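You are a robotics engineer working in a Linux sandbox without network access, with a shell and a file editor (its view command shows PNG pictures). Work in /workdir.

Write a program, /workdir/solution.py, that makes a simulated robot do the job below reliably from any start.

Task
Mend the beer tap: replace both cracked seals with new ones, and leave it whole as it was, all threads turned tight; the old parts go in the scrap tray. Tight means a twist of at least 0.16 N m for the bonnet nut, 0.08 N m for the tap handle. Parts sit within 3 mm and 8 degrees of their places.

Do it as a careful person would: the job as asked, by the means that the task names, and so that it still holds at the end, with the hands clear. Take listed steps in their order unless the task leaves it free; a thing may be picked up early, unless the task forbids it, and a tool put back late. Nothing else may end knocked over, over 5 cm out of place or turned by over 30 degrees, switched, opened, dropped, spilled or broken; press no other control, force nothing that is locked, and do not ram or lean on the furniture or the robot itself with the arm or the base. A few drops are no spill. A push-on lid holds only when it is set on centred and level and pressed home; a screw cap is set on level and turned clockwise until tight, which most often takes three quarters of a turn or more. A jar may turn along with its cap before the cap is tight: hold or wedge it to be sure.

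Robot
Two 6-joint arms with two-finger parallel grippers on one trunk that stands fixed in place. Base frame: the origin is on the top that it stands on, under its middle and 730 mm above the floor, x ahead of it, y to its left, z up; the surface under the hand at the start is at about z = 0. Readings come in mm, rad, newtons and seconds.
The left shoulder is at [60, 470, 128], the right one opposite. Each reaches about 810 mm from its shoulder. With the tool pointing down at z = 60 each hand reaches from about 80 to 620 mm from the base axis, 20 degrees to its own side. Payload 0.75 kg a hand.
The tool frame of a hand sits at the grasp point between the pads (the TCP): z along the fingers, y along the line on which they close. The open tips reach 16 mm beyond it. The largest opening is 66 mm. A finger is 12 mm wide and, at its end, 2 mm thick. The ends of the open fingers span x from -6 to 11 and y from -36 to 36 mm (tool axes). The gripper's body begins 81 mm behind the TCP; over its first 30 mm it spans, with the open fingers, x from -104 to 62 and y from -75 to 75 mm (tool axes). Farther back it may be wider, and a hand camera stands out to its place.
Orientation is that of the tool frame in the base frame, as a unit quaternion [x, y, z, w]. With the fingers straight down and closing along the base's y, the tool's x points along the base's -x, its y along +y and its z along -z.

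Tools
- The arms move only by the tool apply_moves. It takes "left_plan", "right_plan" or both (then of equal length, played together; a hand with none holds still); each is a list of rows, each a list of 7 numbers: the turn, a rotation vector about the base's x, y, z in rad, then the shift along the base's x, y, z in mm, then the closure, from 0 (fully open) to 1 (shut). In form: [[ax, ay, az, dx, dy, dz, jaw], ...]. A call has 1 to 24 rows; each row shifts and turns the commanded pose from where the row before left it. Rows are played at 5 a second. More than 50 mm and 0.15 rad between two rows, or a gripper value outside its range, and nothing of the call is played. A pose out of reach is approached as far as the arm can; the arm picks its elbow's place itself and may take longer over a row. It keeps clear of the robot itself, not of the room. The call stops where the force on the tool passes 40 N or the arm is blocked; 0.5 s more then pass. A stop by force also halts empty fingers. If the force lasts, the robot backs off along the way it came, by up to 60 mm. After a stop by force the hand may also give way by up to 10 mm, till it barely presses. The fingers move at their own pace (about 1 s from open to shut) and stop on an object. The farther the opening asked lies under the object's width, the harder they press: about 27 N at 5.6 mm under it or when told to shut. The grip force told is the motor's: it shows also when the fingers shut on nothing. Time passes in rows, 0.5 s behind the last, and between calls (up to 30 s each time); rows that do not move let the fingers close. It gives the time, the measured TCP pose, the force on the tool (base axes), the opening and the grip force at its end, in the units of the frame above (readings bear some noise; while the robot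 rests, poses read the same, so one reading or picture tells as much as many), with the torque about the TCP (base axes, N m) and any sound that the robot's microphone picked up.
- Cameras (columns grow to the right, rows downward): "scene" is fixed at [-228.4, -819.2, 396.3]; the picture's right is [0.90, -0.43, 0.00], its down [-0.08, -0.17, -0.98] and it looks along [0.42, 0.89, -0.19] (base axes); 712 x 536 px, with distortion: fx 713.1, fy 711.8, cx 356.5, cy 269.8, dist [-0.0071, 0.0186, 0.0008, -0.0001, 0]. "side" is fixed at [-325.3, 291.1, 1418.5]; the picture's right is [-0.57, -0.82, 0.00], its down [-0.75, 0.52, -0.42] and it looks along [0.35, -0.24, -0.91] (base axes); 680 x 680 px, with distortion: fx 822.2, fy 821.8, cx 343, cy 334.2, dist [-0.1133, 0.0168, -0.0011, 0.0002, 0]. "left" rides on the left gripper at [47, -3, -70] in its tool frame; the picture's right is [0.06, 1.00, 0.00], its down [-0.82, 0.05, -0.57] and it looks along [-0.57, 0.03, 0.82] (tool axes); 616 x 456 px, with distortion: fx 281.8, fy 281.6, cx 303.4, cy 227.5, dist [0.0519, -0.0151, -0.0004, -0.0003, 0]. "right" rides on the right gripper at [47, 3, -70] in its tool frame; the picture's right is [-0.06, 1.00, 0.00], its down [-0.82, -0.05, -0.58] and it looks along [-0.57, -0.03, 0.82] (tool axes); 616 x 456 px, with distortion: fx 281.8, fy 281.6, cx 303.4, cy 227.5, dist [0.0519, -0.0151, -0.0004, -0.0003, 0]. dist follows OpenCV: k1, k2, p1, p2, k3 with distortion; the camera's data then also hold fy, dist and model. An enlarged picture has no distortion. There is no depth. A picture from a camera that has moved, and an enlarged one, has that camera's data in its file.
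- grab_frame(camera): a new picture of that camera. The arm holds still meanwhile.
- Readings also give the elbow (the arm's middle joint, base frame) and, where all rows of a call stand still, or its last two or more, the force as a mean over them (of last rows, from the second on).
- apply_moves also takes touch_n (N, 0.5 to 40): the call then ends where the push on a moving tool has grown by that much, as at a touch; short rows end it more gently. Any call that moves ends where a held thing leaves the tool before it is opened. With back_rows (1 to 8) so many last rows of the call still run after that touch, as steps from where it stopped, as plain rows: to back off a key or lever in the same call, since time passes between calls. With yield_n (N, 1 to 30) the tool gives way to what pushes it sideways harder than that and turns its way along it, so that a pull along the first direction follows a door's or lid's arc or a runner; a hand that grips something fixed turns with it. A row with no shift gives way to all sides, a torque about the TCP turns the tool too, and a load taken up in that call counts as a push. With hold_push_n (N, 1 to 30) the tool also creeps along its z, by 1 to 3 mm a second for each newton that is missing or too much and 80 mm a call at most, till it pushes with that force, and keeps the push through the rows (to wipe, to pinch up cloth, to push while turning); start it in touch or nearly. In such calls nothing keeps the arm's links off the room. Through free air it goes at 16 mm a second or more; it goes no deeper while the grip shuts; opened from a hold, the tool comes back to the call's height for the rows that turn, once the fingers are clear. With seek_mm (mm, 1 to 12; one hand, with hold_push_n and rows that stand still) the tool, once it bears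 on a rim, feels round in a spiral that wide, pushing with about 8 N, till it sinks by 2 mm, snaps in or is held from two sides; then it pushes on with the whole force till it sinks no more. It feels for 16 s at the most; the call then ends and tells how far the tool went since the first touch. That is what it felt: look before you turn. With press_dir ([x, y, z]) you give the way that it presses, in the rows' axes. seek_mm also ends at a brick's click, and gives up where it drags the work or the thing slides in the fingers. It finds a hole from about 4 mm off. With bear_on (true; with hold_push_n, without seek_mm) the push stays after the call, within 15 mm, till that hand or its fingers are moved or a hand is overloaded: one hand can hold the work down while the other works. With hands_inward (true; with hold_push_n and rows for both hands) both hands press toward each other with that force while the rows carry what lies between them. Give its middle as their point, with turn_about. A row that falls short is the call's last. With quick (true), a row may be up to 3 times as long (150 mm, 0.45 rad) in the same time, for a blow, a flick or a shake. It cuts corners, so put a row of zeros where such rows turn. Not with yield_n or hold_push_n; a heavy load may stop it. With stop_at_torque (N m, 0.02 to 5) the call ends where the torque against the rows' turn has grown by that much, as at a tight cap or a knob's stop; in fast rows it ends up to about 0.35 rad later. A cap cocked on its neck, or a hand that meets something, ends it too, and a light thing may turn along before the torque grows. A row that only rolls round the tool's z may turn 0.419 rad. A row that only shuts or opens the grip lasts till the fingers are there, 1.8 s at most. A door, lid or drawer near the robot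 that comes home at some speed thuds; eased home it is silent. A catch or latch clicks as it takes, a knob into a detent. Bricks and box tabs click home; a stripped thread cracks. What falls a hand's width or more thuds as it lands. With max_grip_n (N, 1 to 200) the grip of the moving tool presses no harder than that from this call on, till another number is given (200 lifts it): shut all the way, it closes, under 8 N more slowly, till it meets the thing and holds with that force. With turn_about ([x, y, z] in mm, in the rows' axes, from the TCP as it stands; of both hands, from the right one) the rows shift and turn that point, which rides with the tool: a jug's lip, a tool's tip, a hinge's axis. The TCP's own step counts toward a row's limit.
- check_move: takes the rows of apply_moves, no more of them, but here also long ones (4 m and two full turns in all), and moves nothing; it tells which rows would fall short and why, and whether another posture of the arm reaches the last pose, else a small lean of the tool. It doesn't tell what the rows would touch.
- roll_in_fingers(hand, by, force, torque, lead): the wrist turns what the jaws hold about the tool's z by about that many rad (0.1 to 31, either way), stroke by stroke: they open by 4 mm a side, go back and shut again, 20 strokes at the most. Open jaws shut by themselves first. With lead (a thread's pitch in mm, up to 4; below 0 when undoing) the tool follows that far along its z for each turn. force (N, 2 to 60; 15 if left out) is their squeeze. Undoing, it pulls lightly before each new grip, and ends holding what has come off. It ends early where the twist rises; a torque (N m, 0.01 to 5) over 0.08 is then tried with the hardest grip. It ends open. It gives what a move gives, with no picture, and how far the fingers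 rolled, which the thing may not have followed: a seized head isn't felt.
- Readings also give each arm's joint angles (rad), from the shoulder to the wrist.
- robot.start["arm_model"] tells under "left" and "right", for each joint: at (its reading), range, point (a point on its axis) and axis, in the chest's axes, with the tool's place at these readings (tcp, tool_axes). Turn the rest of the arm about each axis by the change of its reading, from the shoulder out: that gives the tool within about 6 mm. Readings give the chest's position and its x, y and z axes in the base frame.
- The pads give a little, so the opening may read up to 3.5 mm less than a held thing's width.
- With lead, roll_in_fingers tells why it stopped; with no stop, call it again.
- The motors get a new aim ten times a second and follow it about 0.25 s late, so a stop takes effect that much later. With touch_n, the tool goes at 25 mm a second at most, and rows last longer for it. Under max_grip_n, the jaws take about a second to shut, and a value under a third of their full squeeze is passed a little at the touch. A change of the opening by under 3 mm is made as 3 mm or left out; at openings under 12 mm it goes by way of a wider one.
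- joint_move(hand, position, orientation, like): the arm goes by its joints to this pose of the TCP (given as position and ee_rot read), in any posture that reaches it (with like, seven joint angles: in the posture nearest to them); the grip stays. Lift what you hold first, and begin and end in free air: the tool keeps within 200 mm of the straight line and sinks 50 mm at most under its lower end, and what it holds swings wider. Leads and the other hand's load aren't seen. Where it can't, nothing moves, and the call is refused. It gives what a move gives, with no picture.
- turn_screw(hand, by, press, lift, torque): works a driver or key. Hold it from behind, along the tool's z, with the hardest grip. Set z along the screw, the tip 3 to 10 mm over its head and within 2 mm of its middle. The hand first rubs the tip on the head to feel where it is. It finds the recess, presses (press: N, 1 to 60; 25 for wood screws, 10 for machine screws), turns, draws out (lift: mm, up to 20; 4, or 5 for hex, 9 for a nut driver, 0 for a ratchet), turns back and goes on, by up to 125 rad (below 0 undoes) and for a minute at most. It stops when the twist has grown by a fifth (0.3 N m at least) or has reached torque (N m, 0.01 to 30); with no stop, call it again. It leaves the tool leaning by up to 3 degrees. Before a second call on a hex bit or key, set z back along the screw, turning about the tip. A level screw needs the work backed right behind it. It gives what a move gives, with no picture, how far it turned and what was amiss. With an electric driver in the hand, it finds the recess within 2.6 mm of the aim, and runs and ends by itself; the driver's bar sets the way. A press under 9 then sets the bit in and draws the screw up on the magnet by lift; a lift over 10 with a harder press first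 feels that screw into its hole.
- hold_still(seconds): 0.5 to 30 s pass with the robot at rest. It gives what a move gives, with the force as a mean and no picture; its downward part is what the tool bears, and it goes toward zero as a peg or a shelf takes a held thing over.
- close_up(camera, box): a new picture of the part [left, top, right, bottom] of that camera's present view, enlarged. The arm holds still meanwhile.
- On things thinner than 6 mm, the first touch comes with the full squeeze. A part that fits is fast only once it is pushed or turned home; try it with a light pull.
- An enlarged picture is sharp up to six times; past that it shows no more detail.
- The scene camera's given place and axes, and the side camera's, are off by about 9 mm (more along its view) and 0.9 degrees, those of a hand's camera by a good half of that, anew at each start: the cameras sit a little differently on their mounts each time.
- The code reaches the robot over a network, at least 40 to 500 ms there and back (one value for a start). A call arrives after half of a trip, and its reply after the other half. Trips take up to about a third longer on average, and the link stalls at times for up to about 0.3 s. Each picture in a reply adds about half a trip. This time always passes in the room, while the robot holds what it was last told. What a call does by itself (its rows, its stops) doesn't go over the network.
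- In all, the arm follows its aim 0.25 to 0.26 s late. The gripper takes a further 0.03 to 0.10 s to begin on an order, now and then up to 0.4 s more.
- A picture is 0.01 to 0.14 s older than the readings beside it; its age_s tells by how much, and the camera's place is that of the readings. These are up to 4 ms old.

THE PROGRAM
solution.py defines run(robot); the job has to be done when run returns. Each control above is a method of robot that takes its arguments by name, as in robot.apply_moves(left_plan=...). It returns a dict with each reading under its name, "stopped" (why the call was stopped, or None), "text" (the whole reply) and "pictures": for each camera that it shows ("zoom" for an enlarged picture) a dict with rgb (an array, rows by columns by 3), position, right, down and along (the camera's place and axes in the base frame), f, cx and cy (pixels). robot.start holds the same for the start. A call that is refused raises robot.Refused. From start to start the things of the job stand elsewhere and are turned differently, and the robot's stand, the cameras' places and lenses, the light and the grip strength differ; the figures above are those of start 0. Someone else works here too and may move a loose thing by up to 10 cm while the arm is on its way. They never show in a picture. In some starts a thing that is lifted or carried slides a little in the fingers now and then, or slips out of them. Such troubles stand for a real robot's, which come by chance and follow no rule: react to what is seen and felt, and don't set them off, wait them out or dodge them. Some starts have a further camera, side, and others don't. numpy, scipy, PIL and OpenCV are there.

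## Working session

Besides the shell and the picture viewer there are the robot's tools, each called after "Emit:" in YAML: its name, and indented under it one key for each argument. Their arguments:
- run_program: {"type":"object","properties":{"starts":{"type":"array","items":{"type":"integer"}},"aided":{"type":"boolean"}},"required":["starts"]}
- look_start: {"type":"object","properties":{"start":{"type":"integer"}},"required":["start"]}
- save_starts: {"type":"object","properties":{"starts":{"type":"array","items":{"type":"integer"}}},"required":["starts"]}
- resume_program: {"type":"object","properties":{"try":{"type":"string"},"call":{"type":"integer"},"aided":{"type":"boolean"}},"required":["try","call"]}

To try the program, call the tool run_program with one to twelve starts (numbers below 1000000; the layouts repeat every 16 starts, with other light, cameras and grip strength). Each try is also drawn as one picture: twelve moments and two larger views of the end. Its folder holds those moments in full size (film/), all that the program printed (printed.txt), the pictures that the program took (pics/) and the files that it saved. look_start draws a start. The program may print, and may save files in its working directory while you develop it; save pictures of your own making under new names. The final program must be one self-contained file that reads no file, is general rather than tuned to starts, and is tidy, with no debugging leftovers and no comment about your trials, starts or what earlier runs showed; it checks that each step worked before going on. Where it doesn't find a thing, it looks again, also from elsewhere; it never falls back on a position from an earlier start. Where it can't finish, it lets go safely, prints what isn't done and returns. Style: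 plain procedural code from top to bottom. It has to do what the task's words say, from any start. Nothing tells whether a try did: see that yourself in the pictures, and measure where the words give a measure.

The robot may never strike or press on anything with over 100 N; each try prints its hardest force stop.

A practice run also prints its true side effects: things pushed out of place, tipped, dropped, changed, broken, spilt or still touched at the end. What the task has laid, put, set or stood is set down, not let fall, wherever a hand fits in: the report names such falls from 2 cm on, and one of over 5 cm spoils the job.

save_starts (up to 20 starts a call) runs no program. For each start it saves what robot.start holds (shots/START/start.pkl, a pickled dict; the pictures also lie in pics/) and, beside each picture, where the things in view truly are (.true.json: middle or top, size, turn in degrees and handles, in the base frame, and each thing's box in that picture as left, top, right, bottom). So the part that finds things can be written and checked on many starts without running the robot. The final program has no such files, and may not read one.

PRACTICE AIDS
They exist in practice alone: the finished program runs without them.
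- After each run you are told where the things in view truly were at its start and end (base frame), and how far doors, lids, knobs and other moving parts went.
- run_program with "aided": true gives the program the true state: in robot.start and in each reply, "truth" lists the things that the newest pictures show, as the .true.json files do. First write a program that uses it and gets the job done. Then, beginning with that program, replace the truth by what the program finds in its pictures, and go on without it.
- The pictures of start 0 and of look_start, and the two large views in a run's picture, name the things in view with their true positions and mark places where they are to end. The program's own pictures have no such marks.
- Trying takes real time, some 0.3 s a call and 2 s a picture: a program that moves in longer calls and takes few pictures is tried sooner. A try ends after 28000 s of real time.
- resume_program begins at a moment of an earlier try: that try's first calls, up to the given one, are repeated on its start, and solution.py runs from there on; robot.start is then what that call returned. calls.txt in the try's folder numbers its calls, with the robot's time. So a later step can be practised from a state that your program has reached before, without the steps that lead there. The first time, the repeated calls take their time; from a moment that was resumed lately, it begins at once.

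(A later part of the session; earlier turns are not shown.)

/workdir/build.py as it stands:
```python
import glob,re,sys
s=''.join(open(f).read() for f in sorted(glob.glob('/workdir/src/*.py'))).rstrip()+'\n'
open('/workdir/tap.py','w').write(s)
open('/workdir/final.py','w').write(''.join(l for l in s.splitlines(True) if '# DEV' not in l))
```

```bash
cd /workdir; ls; wc -l src/*.py; cat go.sh; cat harness.py; cat solution.py
```

```text
__pycache__
ba0.py
build.py
cal_data.py
cal_fing.py
cal_he.py
cal_tap.py
cal_tap2.py
cal_tap3.py
cal_tap4.py
dev.py
devlog.py
dq.py
ed.py
final.py
fits.py
fs.py
go.sh
harness.py
he0.py
lay.py
lg.py
models0.py
models1.py
mont.py
nt.sh
off.py
pics
raw.py
refit.py
runs
shots
solution.py
src
src_ctx4
start0
t_E.py
t_E2.py
t_fing.py
t_he.py
t_map.py
t_map2.py
t_map3.py
t_scale.py
t_tap.py
tap.py
tmp
undef.py
vis.py
   85 src/a_geom.py
  180 src/b_things.py
  110 src/c_edges.py
  161 src/d_arm.py
  360 src/e_see.py
  161 src/f_plan.py
  543 src/g_job.py
 1600 total
#!/bin/bash
# go.sh [first last resume]
python build.py
cat > solution.py <<EOT
import sys; sys.path.insert(0,'/workdir')
import harness
def run(robot): harness.run(robot,${1:-0},${2:-99},${3:+'$3'})
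EOT
if [ -n "$3" ]; then python -c "
import pickle,tap;print('call',pickle.load(open('runs/$3/job$1.pkl','rb'))[1])"; fi
import sys,pickle,traceback,json,os
import dev,devlog,tap
from devlog import note
def run(robot,first=0,last=99,resume=None,extra=None):
    robot=dev.Rec(robot); robot.base=0; devlog.ROBOT[0]=robot; devlog.ON[0]=True
    tap.print=lambda *a: None
    try:
        if resume:
            job,robot.base=pickle.load(open(f'/workdir/runs/{resume}/job{first}.pkl','rb')); job.robot=robot; refresh(job)
        else: job=tap.begin(robot)
        steps=[('survey',None,None)]+tap.steps_of(job)
        for i,(name,step,part) in list(enumerate(steps))[first:last]:
            note('==',i,name); tap.persist(job,step,part) if step else tap.survey(job); truth(robot)
            job.robot=None; pickle.dump((job,devlog.ncalls()),open(f'job{i+1}.pkl','wb')); job.robot=robot
        if extra: extra(job)
        elif last>len(steps):
            for h in job.hands: tap.park(job,h)
        print('done',devlog.ncalls())
    except Exception as e:
        note(traceback.format_exc()); print(devlog.ncalls(),[l for l in devlog.LINES if ' == ' in l[:9]][-1:],repr(e), '' if isinstance(e,tap.Trouble) else traceback.format_exc()[-600:])
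    finally:
        print(' | '.join(l.replace('TROUBLE the','') for l in devlog.LINES if 'TROUBLE' in l[:14])[:400])
        robot.save(); devlog.flush()
def truth(robot):
    for n,k,r in robot.log[::-1]:
        if r.get('truth') and n=='close_up':
            note('   TRUTH',str([(t['name'][-6:],*map(int,t['centre']),int(t['yaw']),t.get('tilt')) for t in r['truth'] if 'centre' in t and any(x in t['name'] for x in('handle','lever','nut','seal'))]).replace(', ',',').replace("'",'')); return

def refresh(job):
    class R:
        start={'pictures':{h:{'f':1,'cx':1,'cy':1,'rgb':tap.np.zeros((1,1,3))} for h in('left','right')}}
    tr,sw=tap.take_readings,tap.swing_to; tap.take_readings=tap.swing_to=lambda *a:None
    new=tap.begin(R); tap.take_readings,tap.swing_to=tr,sw
    things=lambda j:[j.tap,j.tray,j.block,j.leaflet,j.robot_body]+j.parts
    for a,b in zip(things(job),things(new)):
        vars(a).update({**vars(b),'pose':tap.NOWHERE if a.pose[2,3]<-1000 else a.pose})
    for k,v in vars(new).items(): vars(job).setdefault(k,v)
    for a,b in zip(job.hands,new.hands):
        for k,v in vars(b).items(): vars(a).setdefault(k,v)
import sys; sys.path.insert(0,'/workdir')
import harness
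def run(robot): harness.run(robot,0,99,)
```

```bash
cd /workdir; cat src/a_geom.py src/b_things.py
```

```text
"""Mend the beer tap: strip it, scrap both cracked seals, fit the new ones and screw it together again.

Everything is located with the hand cameras by fitting edge models to their pictures. The tap is fixed,
so each sight of it also tells how far a hand truly is from where its motors read it.
Lengths are in mm, angles in rad; poses are 4 x 4 matrices.
"""
from itertools import islice, product
from types import SimpleNamespace

import cv2
import numpy as np
from scipy.spatial.transform import Rotation
from devlog import note, keep, audit  # DEV


class Trouble(Exception):
    """A step could not be done."""


# ---------------------------------------------------------------- geometry
X, Y, Z = np.eye(3)


def rot(v):
    return Rotation.from_rotvec(v).as_matrix()


def rotvec(R):
    return Rotation.from_matrix(R).as_rotvec()


def frame(p=(0, 0, 0), R=np.eye(3)):
    T = np.eye(4)
    T[:3, :3], T[:3, 3] = R, p
    return T


def inv(T):
    return frame(-T[:3, :3].T @ T[:3, 3], T[:3, :3].T)


def carry(T, points):
    return np.asarray(points, float) @ T[:3, :3].T + T[:3, 3]


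def norm(v):
    return np.linalg.norm(v, axis=-1)


def unit(v):
    v = np.asarray(v, float)
    return v / (norm(v)[..., None] + 1e-12)


def wrap(angle):
    return (angle + np.pi) % (2 * np.pi) - np.pi


def turn_between(a, b):
    """Rotation vector of the shortest turn that takes direction a to direction b."""
    axis = np.cross(a, b)
    return unit(axis) * np.arctan2(norm(axis), np.dot(a, b))


def on_table(x, y, yaw=0.0, z=0.0):
    return frame([x, y, z], rot(yaw * Z))


def raised(T, height):
    return frame(height * Z) @ T


def tilt_of(T):
    return norm(turn_between(Z, T[:3, 2]))


def heading(T):
    return np.arctan2(T[1, 0], T[0, 0])


def tool_pose(point, yaw, lean=(0, 0, 0)):
    """The tool pointing down, turned by yaw about the vertical and then leant by a rotation vector."""
    return frame(point, rot(lean) @ rot(yaw * Z) @ np.diag([-1.0, 1, -1]))


# ---------------------------------------------------------------- the things and their edges
ANY, GREY, SHINY, DARK, RED = range(5)
NO = None
NECK_TOP = 88.5
NOWHERE = frame(-2000 * Z)


def line(a, b, out, kind, n):
    """Edge samples as rows: point, tangent, direction away from the thing, kind."""
    a, b = np.array(a, float), np.array(b, float)
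    t = (np.arange(n)[:, None] + 0.5) / n
    return np.hstack([a + t * (b - a), np.tile([*unit(b - a), *out, kind], (n, 1))])


def circle(centre, radius, kind, n, sign=1):
    a = (np.arange(n) + 0.5) * 2 * np.pi / n
    radial = np.column_stack([np.cos(a), np.sin(a), 0 * a])
    return np.column_stack([centre + radius * radial, np.cross(Z, radial), sign * radial, np.full(n, kind)])


def rectangle(x0, x1, y, z, kind, step):
    nx, ny = int((x1 - x0) / step) + 2, int(2 * y / step) + 2
    return np.vstack([line((x0, -y, z), (x1, -y, z), -Y, kind, nx), line((x0, y, z), (x1, y, z), Y, kind, nx),
                      line((x0, -y, z), (x0, y, z), -X, kind, ny), line((x1, -y, z), (x1, y, z), X, kind, ny)])


def carry_edges(T, edges):
    return np.hstack([carry(T, edges[:, :3]), edges[:, 3:6] @ T[:3, :3].T, edges[:, 6:9] @ T[:3, :3].T, edges[:, 9:]])


def lathe_edges(profile, eye):
    """Rims and outlines of a turned shape. Profile rows, outside up and inside down: radius, height, kind of rim, kind of outline."""
    rows = [np.zeros((0, 10))]
    top = max(range(len(profile)), key=lambda i: profile[i][1])
    for i, (r, z, rim, outline) in enumerate(profile):
        if rim is not None:
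            rows.append(circle(z * Z, r, rim, int(16 + 2.5 * r), 1 if i <= top else -1))
        if outline is not None:
            r2, z2 = profile[i + 1][:2]
            spread = np.arccos(np.clip((r + (r2 - r) / (z2 - z) * (eye[2] - z)) / norm(eye[:2]), -1, 1))
            for a in np.arctan2(eye[1], eye[0]) + np.array([-spread, spread]) if spread else ():
                radial = np.array([np.cos(a), np.sin(a), 0])
                rows.append(line(r * radial + z * Z, r2 * radial + z2 * Z, radial, outline, int(1 + abs(z2 - z) / 2)))
    return np.vstack(rows)


def in_lathe(profile, points):
    r, z = norm(points[..., :2]), points[..., 2]
    inside = np.zeros(r.shape, bool)
    for a, b in zip(profile, profile[1:] + profile[:1]):
        if a[1] != b[1]:
            inside ^= ((a[1] > z) != (b[1] > z)) & (r < a[0] + (z - a[1]) * (b[0] - a[0]) / (b[1] - a[1]))
    return inside


def box_distance(box, points):
    beyond = np.maximum(box[0] - points, points - box[1])
    return norm(np.maximum(beyond, 0)) + np.minimum(beyond.max(-1), 0)


def corners(box):
    return np.array([[x, y, z] for x in box[:, 0] for y in box[:, 1] for z in box[:, 2]])


class Thing(SimpleNamespace):
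    """A record that equals only itself."""
    __eq__, __ne__ = object.__eq__, object.__ne__


def make(name, pose, lathes=(), blocks=(), lines=np.zeros((0, 10)), **facts):
    """A thing of turned shapes (profile, pose), blocks (lowest and highest corner) and further edges."""
    blocks = [np.array(block, float) for block in blocks]
    bounds = list(blocks)
    for profile, T in lathes:
        r, z = np.array([row[:2] for row in profile]).T
        ends = carry(T, corners(np.array([[-r.max(), -r.max(), z.min()], [r.max(), r.max(), z.max()]])))
        bounds.append(np.array([ends.min(0), ends.max(0)]))
    return Thing(name=name, pose=pose, lathes=lathes, blocks=blocks, lines=lines, bounds=bounds, **facts)


def make_tap(pose):
    """Plate, bracket and body. Its frame: on the table under the neck, x toward the bracket."""
    body = [(0, -55, NO, NO), (19.75, -55, NO, NO), (19.75, -53, NO, ANY), (19.75, -37, NO, NO), (12.4, -37, NO, ANY), (12.4, -20, NO, NO),
            (14.9, -14, NO, ANY), (14.9, 25.8, NO, ANY), (8.9, 34, NO, NO), (0, 34, NO, NO)]
    neck = [(0, 55, NO, NO), (13.5, 55, NO, NO), (13.5, 70, NO, ANY), (13.5, NECK_TOP, ANY, NO), (7.2, NECK_TOP, NO, NO), (7.2, 92.5, NO, NO),
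            (6.2, 92.5, ANY, NO), (6.2, 70, NO, NO), (0, 70, NO, NO)]
    screws = [circle(np.array([x, y, 7.7]), 3.8, ANY, 12) for x in (-22, 71.8) for y in (-46.9, 46.9)]
    return make("tap", pose, [(body, frame(54 * Z, rot(-np.pi / 2 * Y))), (neck, frame())],
                [[(-35, -59, 0), (85, 59, 5.5)], [(56.4, -28.6, 0), (62.6, 28.6, 82.8)], [(-66, -9, 15), (-38, 9, 64)]],
                np.vstack([rectangle(-35.5, 85.2, 59.8, 6.2, GREY, 4), rectangle(55.9, 63.1, 29.1, 83.3, ANY, 2.5), *screws]))


def make_part(name, profile, **facts):
    """A turned part, its frame at the middle of the face it rests on. On the tap that face is seat mm above the table.

    It is gripped hold mm above that face, where it is width wide, by the point pad of the tool, with a force of squeeze;
    a soft part has none and is gripped by closing to just under its width. Loose, it may lie at any of its tilts.
    """
    return make(name, NOWHERE, [(profile, frame())], **facts)


def make_handle():
    dome = [(7.6 + 6.7 * np.cos(a), 62.6 + 6.7 * np.sin(a), NO, DARK) for a in np.radians([-5, 2, 8, 14, *range(18, 56, 2), 64, 74])]
    profile = [(0, 0, NO, NO), (10.45, 0, ANY, ANY), (10.45, 11.4, ANY, NO), (9.83, 11.41, NO, DARK), *dome, (7.6, 69.3, NO, NO), (0, 69.3, NO, NO)]
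    return make_part("tap handle", profile, looks=DARK, tilts=(0, 1.5), seat=140.7, hold=57, pad=(0, 0, 0), width=27.5, squeeze=30,
                     thread=5.5, tight=0.08)


def make_nut():
    profile = [(18.88, 0, ANY, ANY), (18.88, 34.4, ANY, NO), (13.84, 39.4, ANY, NO), (5.62, 39.4, ANY, NO), (5.62, 0, NO, NO)]
    return make_part("bonnet nut", profile, looks=SHINY, tilts=(0, np.pi / 2, np.pi), seat=84.1, hold=27, pad=(0, 0, 0), width=37.8, squeeze=30,
                     thread=4.6, tight=0.16)


def make_lever():
    profile = [(0, -27, NO, NO), (2.4, -27, NO, NO), (2.4, 0, NO, NO), (9.9, 0, SHINY, NO), (11.5, 2.7, SHINY, SHINY), (11.5, 7.3, SHINY, NO),
               (9.9, 10, ANY, NO), (7, 10, NO, NO), (7, 14, NO, NO), (4, 18.3, NO, ANY), (4, 48.8, NO, NO), (2.9, 50, ANY, NO), (0, 50, NO, NO)]
    return make_part("lever", profile, looks=SHINY, tilts=(1.35, 1.75), seat=NECK_TOP + 10, hold=40, pad=(1.5, 0, 0), width=8, squeeze=20)


def make_seal(name, kind, seat, hold, squeeze):
    bore = RED if kind == RED else NO
    profile = [(12.5, 0.6, kind, kind), (12.5, 9.4, kind, NO), (11.8, 10, NO, NO), (8.8, 10, NO, NO), (8.0, 9.4, bore, NO), (8.0, 0.6, bore, NO)]
    return make_part(name, profile, looks=kind, tilts=(0, 0.55, np.pi / 2), seat=seat, hold=hold, pad=(2.9, 0, 15), width=25, squeeze=squeeze)


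def make_tray():
    walls = [[(-65, -50, 0), (-62, 50, 25)], [(62, -50, 0), (65, 50, 25)], [(-65, -50, 0), (65, -47, 25)], [(-65, 47, 0), (65, 50, 25)]]
    return make("scrap tray", NOWHERE, blocks=[[(-65, -50, 0), (65, 50, 0.5)]] + walls)


def make_block():
    return make("spares block", NOWHERE, blocks=[[(-60, -33, 0), (60, 33, 15)], [(-38, -8, 0), (38, 8, 28)]])


def make_leaflet():
    """Its frame: at the middle of its lower edge, x into its face, z up along the face."""
    return make("leaflet", NOWHERE, blocks=[[(0, -212, 0), (120, 212, 330)]])


def make_robot():
    """The camera mast and the feet of the arms."""
    return make("robot", frame(), blocks=[[(-45, -45, 0), (45, 45, 50)], [(-36, -36, 0), (36, 36, 110)], [(-150, -25, 0), (15, 25, 500)],
                                          [(-140, 370, 0), (160, 570, 130)], [(-140, -570, 0), (160, -370, 130)]])


def make_gripper(pose):
    return make("gripper", pose, blocks=[[(-31, -56, -80), (31, 56, 16)], [(-112, -78, -260), (72, 78, -70)]])


def finger_edges(gap):
    """The edges of both fingers that a hand's own camera sees, in the tool frame."""
    edges = []
    for side in (-1, 1):
        near, far, outer, heel, far_heel = (np.array([[7.4, -0.07, 16.05], [-1.96, -0.04, 15.8], [7.86, 1.66, 16], [13.8, 14.9, -14],
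                                                      [-12.82, 2.96, -14]]) + Y * gap / 2) * [1, side, 1]
        edges += [line(near + 0.1 * (far - near), far + 0.1 * (near - far), Z, DARK, 16), line(outer + 0.04 * (heel - outer), heel, X, DARK, 30),
                  line(far + 0.04 * (far_heel - far), far_heel, -side * Y, DARK, 30)]
    return np.vstack(edges)


def finger_points(gap, side):
    """Points on one finger's surface, from its tip to near its root, in the tool frame."""
    sections = np.array([[16, -2, 8, 0, 2], [-14, -13.5, 14, 0, 15], [-45, -31, 29, 0, 23], [-62, -28, 26, 0, 23]])
    points = []
    for z in (16, 10, 3, -5, -14, -24, -34, -45, -62):
        x0, x1, y0, y1 = (np.interp(-z, -sections[:, 0], column) for column in sections.T[1:])
        points += [(x, side * (gap / 2 + y), z) for x in (x0, (x0 + x1) / 2, x1) for y in (y0, y1)]
    return np.array(points)


def gripper_points(gap):
    """Points on the fingers, the rail, both cameras and the wrist, in the tool frame."""
    def lattice(xs, ys, zs):
        return np.array([(x, y, z) for x in xs for y in ys for z in zs], float)
    return np.vstack([finger_points(gap, 1), finger_points(gap, -1),
                      lattice((-33, 0, 33), (-78, -52, -26, 26, 52, 78), (-80, -112)), lattice((45, 72), (-12, 12), (-70, -96)),
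                      lattice((-55, -84, -112), (-22, 0, 22), (-105, -150)), lattice((-40, 40), (-40, 40), (-150, -200))])
```

```bash
cd /workdir; cat src/c_edges.py src/d_arm.py
```

```text
# ---------------------------------------------------------------- fitting edges to a picture
def pixels(view, points):
    cam = carry(inv(view.pose), points)
    return view.f * cam[..., :2] / np.maximum(cam[..., 2:], 1.0) + view.centre


def in_view(view, uv, margin=4):
    h, w = view.hidden.shape
    u, v = uv[..., 0], uv[..., 1]
    return (u > margin) & (u < w - margin) & (v > margin) & (v < h - margin) & (
        view.hidden[np.clip(v, 0, h - 1).astype(int), np.clip(u, 0, w - 1).astype(int)] == 0)


def sample(image, uv):
    return cv2.remap(image, uv.astype(np.float32), None, cv2.INTER_LINEAR, borderMode=cv2.BORDER_REPLICATE)


def response(change, kind):
    """How much a change of the channels, going outward, looks like an edge of each kind."""
    return np.choose(kind.astype(int), [norm(change), change[..., 1], norm(change), change[..., 0], -change[..., 2]])


def place_edges(view, edges):
    """Pixels and outward normals of edge samples."""
    uv = pixels(view, edges[:, :3])
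    normal = unit(pixels(view, edges[:, :3] + 0.2 * edges[:, 3:6]) - uv)[:, ::-1] * [1, -1]
    outward = pixels(view, edges[:, :3] + 0.2 * edges[:, 6:9]) - uv
    return uv, normal * np.where(np.sum(normal * outward, 1) < 0, -1, 1)[:, None]


def is_inside(thing, points):
    points = carry(inv(thing.pose), points)
    return np.any([in_lathe(profile, carry(inv(T), points)) for profile, T in thing.lathes]
                  + [np.all((points > block[0]) & (points < block[1]), -1) for block in thing.blocks], 0)


def seen_edges(view, thing, others=()):
    """The edge samples of a thing, in its frame, that neither it nor one of the others hides. Shiny, dark and red edges count only as outlines."""
    eye = view.pose[:3, 3]
    edges = np.vstack([thing.lines] + [carry_edges(T, lathe_edges(profile, carry(inv(thing.pose @ T), eye))) for profile, T in thing.lathes])
    points = carry(thing.pose, edges[:, :3] + 0.3 * edges[:, 6:9])[:, None]
    steps = np.r_[1:20, 20:220:3][:, None] * unit(eye - points)
    faint = (edges[:, 9] >= SHINY) & is_inside(thing, points - steps[:, :30]).any(1)
    return edges[~faint & ~np.any([is_inside(solid, points + steps) for solid in [thing, *others]], (0, 2))]


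def search_edges(view, uv, normal, kind, reach):
    """Offset along its normal to the likeliest edge near each sample, and that edge's strength."""
    s = np.arange(-np.ceil(2 * reach) - 2, np.ceil(2 * reach) + 3)
    profile = np.mean([sample(view.channels, (uv + side * normal[:, ::-1] * [1, -1])[:, None] + s[:, None] * normal[:, None])
                       for side in (-1.5, 0, 1.5)], 0)
    e = response(profile[:, 2:] - profile[:, :-2], kind[:, None])
    left, mid, right, s = e[:, :-2], e[:, 1:-1], e[:, 2:], s[2:-2]
    merit = np.where((mid > left) & (mid >= right), np.sqrt(np.clip(mid, 0, 0.5)), 0) * np.exp(-0.5 * (s / reach) ** 2)
    rows, best = np.arange(len(uv)), merit.argmax(1)
    left, mid, right = left[rows, best], mid[rows, best], right[rows, best]
    offset = s[best] + np.clip(0.5 * (left - right) / np.minimum(left - 2 * mid + right, -1e-6), -0.5, 0.5)
    return offset, np.where(merit.max(1) > 0, mid, 0)


def edge_scores(view, uv, normal, kind, width):
    """How well each set of edge samples (first axis) lies on edges of the picture, from 0 to 1."""
    soft = cv2.GaussianBlur(view.channels, (0, 0), 0.6 * width)
    change = sample(soft, uv + width * normal) - sample(soft, uv - width * normal)
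    return np.mean(np.clip(response(change, kind) / 0.25, -0.3, 1) * in_view(view, uv, 0), -1)


def slide_edges(view, T, edges, reach):
    """Shift the pose T across the view, by up to reach mm, to where its edges match best."""
    edges = carry_edges(T, edges)
    scale = view.f / carry(inv(view.pose), edges[:, :3])[:, 2].mean()
    uv, normal = place_edges(view, edges)
    step = max(1.5, reach * scale / 20)
    steps = np.arange(-(reach * scale // step), reach * scale // step + 1) * step
    grid = np.stack(np.meshgrid(steps, steps), -1).reshape(-1, 2)
    score = edge_scores(view, uv + grid[:, None], normal, edges[:, 9], step) * (1 - 0.1 * (norm(grid) / (reach * scale)) ** 2)
    return frame(view.pose[:3, :2] @ grid[score.argmax()] / scale) @ T


def fit_edges(view, T, edges, prior, spread, pivot, reaches=(12, 8, 5, 3, 2, 1.5)):
    """Refine the pose T till the edges lie on the picture's. Returns it, the share of the edges that were found, and their number.

    spread is how far the pose may lie from prior: turns about pivot (rad), then shifts (mm), in the thing's axes.
    """
    pivot, weight = np.asarray(pivot, float), 1 / np.asarray(spread, float) ** 2
    for reach in reaches:
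        uv, normal = place_edges(view, carry_edges(T, edges))
        seen = in_view(view, uv)
        if seen.sum() < 15:
            return prior, 0.0, 0
        points, normal = edges[seen, :3], normal[seen]
        offset, strength = search_edges(view, uv[seen], normal, edges[seen, 9], reach)
        target = uv[seen] + offset[:, None] * normal
        trust = np.clip((strength - 0.03) / 0.12, 0, 1)
        for _ in range(4):
            C = inv(view.pose) @ T
            cam = carry(C, points)
            error = np.sum((target - pixels(view, carry(T, points))) * normal, 1)
            pull = view.f / cam[:, 2:] * np.column_stack([normal, -np.sum(normal * cam[:, :2], 1) / cam[:, 2]]) @ C[:3, :3]
            J = np.hstack([np.cross(points - pivot, pull), pull])
            w = trust / (1 + (error / (0.4 * reach + 0.2)) ** 2) ** 2 / (0.5 * reach + 1.5) ** 2
            D = inv(prior) @ T
            off = np.r_[rotvec(D[:3, :3]), carry(D, pivot) - pivot]
            step = np.linalg.solve(J.T @ (w[:, None] * J) + np.diag(weight), J.T @ (w * error) - weight * off)
            T = T @ frame(pivot + step[3:] - rot(step[:3]) @ pivot, rot(step[:3]))
    found = (np.abs(error) < 1.5) & (strength > 0.06)
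    view.debug = getattr(view, "debug", []) + [(pixels(view, carry(T, points)), found)]  # DEV
    return T, found.mean(), int(found.sum())


# ---------------------------------------------------------------- arms
UPPER_ARM, FOREARM, WRIST = 305.94, 300.0, 199.7
WIDEST = 66.0
MOST_LAG = np.array([8, 8, 14, 0.03, 0.03, 0.03])


def make_hand(robot, name, side):
    """A hand's true pose is the read one, shifted and twisted. Its command runs ahead of the read one by lag."""
    lens = robot.start["pictures"][name]
    return SimpleNamespace(name=name, side=side, shoulder=np.array([60, side * 470.0, 128]), shift=np.zeros(3), twist=np.eye(3),
                           lag=np.zeros(6), jaw=0.0, held=None, grip=None, f=lens["f"], centre=np.array([lens["cx"], lens["cy"]]),
                           size=np.array(lens["rgb"].shape[1::-1]), gains=None, given_mount=None, mount=None)


def joints_for(hand, T):
    """Waist, shoulder, elbow, forearm roll, wrist pitch and wrist roll that put the tool at T."""
    w = T[:3, 3] - WRIST * T[:3, 2] - hand.shoulder
    waist = np.arctan2(w[1], w[0])
    elbow = np.arccos(np.clip((w @ w - UPPER_ARM ** 2 - FOREARM ** 2) / (2 * UPPER_ARM * FOREARM), -1, 1))
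    shoulder = np.arctan2(norm(w[:2]), w[2]) - np.arctan2(FOREARM * np.sin(elbow), UPPER_ARM + FOREARM * np.cos(elbow))
    M = (rot(waist * Z) @ rot((shoulder + elbow) * Y)).T @ T[:3, :3]
    return np.array([waist, shoulder, elbow, np.arctan2(M[1, 2], M[0, 2]), np.arccos(M[2, 2]), np.arctan2(M[2, 1], -M[2, 0])])


def true_pose(hand):
    return frame(hand.read[:3, 3] + hand.shift, hand.twist @ hand.read[:3, :3])


def as_read(hand, T):
    return frame(T[:3, 3] - hand.shift, hand.twist.T @ T[:3, :3])


def in_reach(hand, T, elbow=0.3):
    q = joints_for(hand, as_read(hand, T))
    return elbow < q[2] < 2.6 and 0.5 < q[4] < 2.12 and abs(q[5]) < 2.95


def lean_and_yaw(hand, T):
    """Split a tool orientation as tool_pose builds it, with the yaw that keeps the wrist inside its range."""
    lean = turn_between(-Z, T[:3, 2])
    y = rot(-lean) @ T[:3, 1]
    middle = joints_for(hand, T)[0]
    return lean, middle + wrap(np.arctan2(-y[0], y[1]) - middle)


def poses_between(hand, a, b, stride):
    """Poses along the straight way from a to b, the last one being b."""
    (lean_a, yaw_a), (lean_b, yaw_b) = lean_and_yaw(hand, a), lean_and_yaw(hand, b)
    turn = norm(lean_b - lean_a) + abs(yaw_b - yaw_a)
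    n = int(max(norm(b[:3, 3] - a[:3, 3]) / stride, turn / 0.14)) + 1
    return [tool_pose(a[:3, 3] + t * (b[:3, 3] - a[:3, 3]), yaw_a + t * (yaw_b - yaw_a), lean_a + t * (lean_b - lean_a))
            for t in np.arange(1, n + 1) / n]


def take_readings(job, reply):
    for hand in job.hands:
        hand.read = frame(reply[hand.name + "_position"], Rotation.from_quat(reply[hand.name + "_ee_rot"]).as_matrix())
        hand.gap, hand.squeeze = reply[hand.name + "_finger_gap"], reply[hand.name + "_finger_force"]
        hand.push, hand.moment = reply[hand.name + "_wrist_force"][2], reply[hand.name + "_moment"][2]
        if reply.get("stopped"):
            hand.aim = hand.read


def play(job, hand, aims, **options):
    """Command these poses one after the other. Returns why the arm was stopped, or None."""
    for first in range(0, len(aims), 24):
        rows, last = [], hand.aim
        for aim in aims[first:first + 24]:
            rows.append([*rotvec(aim[:3, :3] @ last[:3, :3].T).tolist(), *(aim[:3, 3] - last[:3, 3]).tolist(), float(hand.jaw)])
            last = aim
        reply = job.robot.apply_moves(**{hand.name + "_plan": rows}, **options)
        hand.aim = last
        take_readings(job, reply)
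        if hand.held:
            hand.held.pose = true_pose(hand) @ inv(hand.grip)
        if reply["stopped"] or "out of reach" in reply["text"]:
            note("STOP", hand.name, reply["stopped"] or [k + v for k, v in reply.items() if "reach" in k])  # DEV
            hand.aim = hand.read
            if hand.held and "left the tool" in reply["text"]:
                part, hand.held = hand.held, None
                raise Trouble(f"the {part.name} has slipped out of the fingers")
            return reply["stopped"] or "out of reach"
    return None


def aim_for(hand, T):
    """The command that brings the tool to a true pose. The straighter the arm, the more it sags."""
    sag = np.interp(joints_for(hand, T)[2], [0.7, 1.6], [9, 1])
    return frame(T[:3, 3] - hand.shift + hand.lag[:3] + sag * Z, rot(hand.lag[3:]) @ hand.twist.T @ T[:3, :3])


def steer(job, hand, targets, stride=40, **options):
    """Go along straight lines through true poses, and come to rest."""
    aims = [hand.aim]
    for target in targets:
        aims += poses_between(hand, aims[-1], aim_for(hand, target), stride)
    return play(job, hand, aims[1:] + aims[-1:], **options)


def settle(job, hand, target, tip=0.0, within=0.6):
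    """Come down on a pose in free air, again and again, till the point that lies tip along the tool's z is right over its place.

    Friction lets the joints stick anywhere near their aim: each approach shakes them loose, and its miss corrects the next.
    """
    outward = unit([*(target[:2, 3] - hand.shoulder[:2]), 0])
    above = raised(target, 22) @ frame(R=rot(target[:3, :3].T @ (0.02 * outward)))
    for attempt in range(12):
        steer(job, hand, [above, above, raised(target, 8), target], 7.5)
        now = true_pose(hand)
        error = np.r_[target[:3, 3] - now[:3, 3], rotvec(target[:3, :3] @ now[:3, :3].T)]
        hand.lag = np.clip(hand.lag + error - 0.5 * np.clip(error, -2, 2), -MOST_LAG, MOST_LAG)
        miss = carry(target, tip * Z) - carry(now, tip * Z)
        if max(norm(miss[:2]), abs(miss[2]) / 2.5) < within * (1 + attempt / 12):
            break
    audit(job, hand)  # DEV
    note("   settled", attempt, miss, "lag", hand.lag[:3], "elbow", joints_for(hand, hand.read)[2], np.degrees(rotvec(target[:3, :3] @ now[:3, :3].T)))  # DEV


def open_jaws(job, hand, gap):
    hand.jaw, hand.held = 1 - min(gap / WIDEST, 1), None
    play(job, hand, [hand.aim] * 2, max_grip_n=200)


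def shut_jaws(job, hand, part):
    hand.jaw = 1.0
    for _ in range(6):
        before = hand.gap
        play(job, hand, [hand.aim] * 2, max_grip_n=part.squeeze)
        if before - hand.gap < 0.4:
            break


def squeeze_felt(job, hand):
    forces = []
    for _ in range(3):
        play(job, hand, [hand.aim])
        forces.append(hand.squeeze)
    return np.mean(forces)


def pinch(job, hand, part):
    """Close on a soft ring just enough to hold it, so that it stays nearly round. The jaws land only roughly where they are sent."""
    gap = part.width - 3.6
    for _ in range(6):
        open_jaws(job, hand, part.width + 8)
        open_jaws(job, hand, gap)
        force = squeeze_felt(job, hand)
        note("   pinch", gap, hand.gap, force)  # DEV
        if 1.4 < force < 3.2:
            break
        gap += 0.5 * np.sign(force - 2)


def swing_to(job, hand, target):
    """A move by the joints, after which the commanded pose is known exactly."""
    aim = aim_for(hand, target)
    take_readings(job, job.robot.joint_move(hand=hand.name, position=aim[:3, 3].tolist(),
                                            orientation=Rotation.from_matrix(aim[:3, :3]).as_quat().tolist()))
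    hand.aim = aim
```

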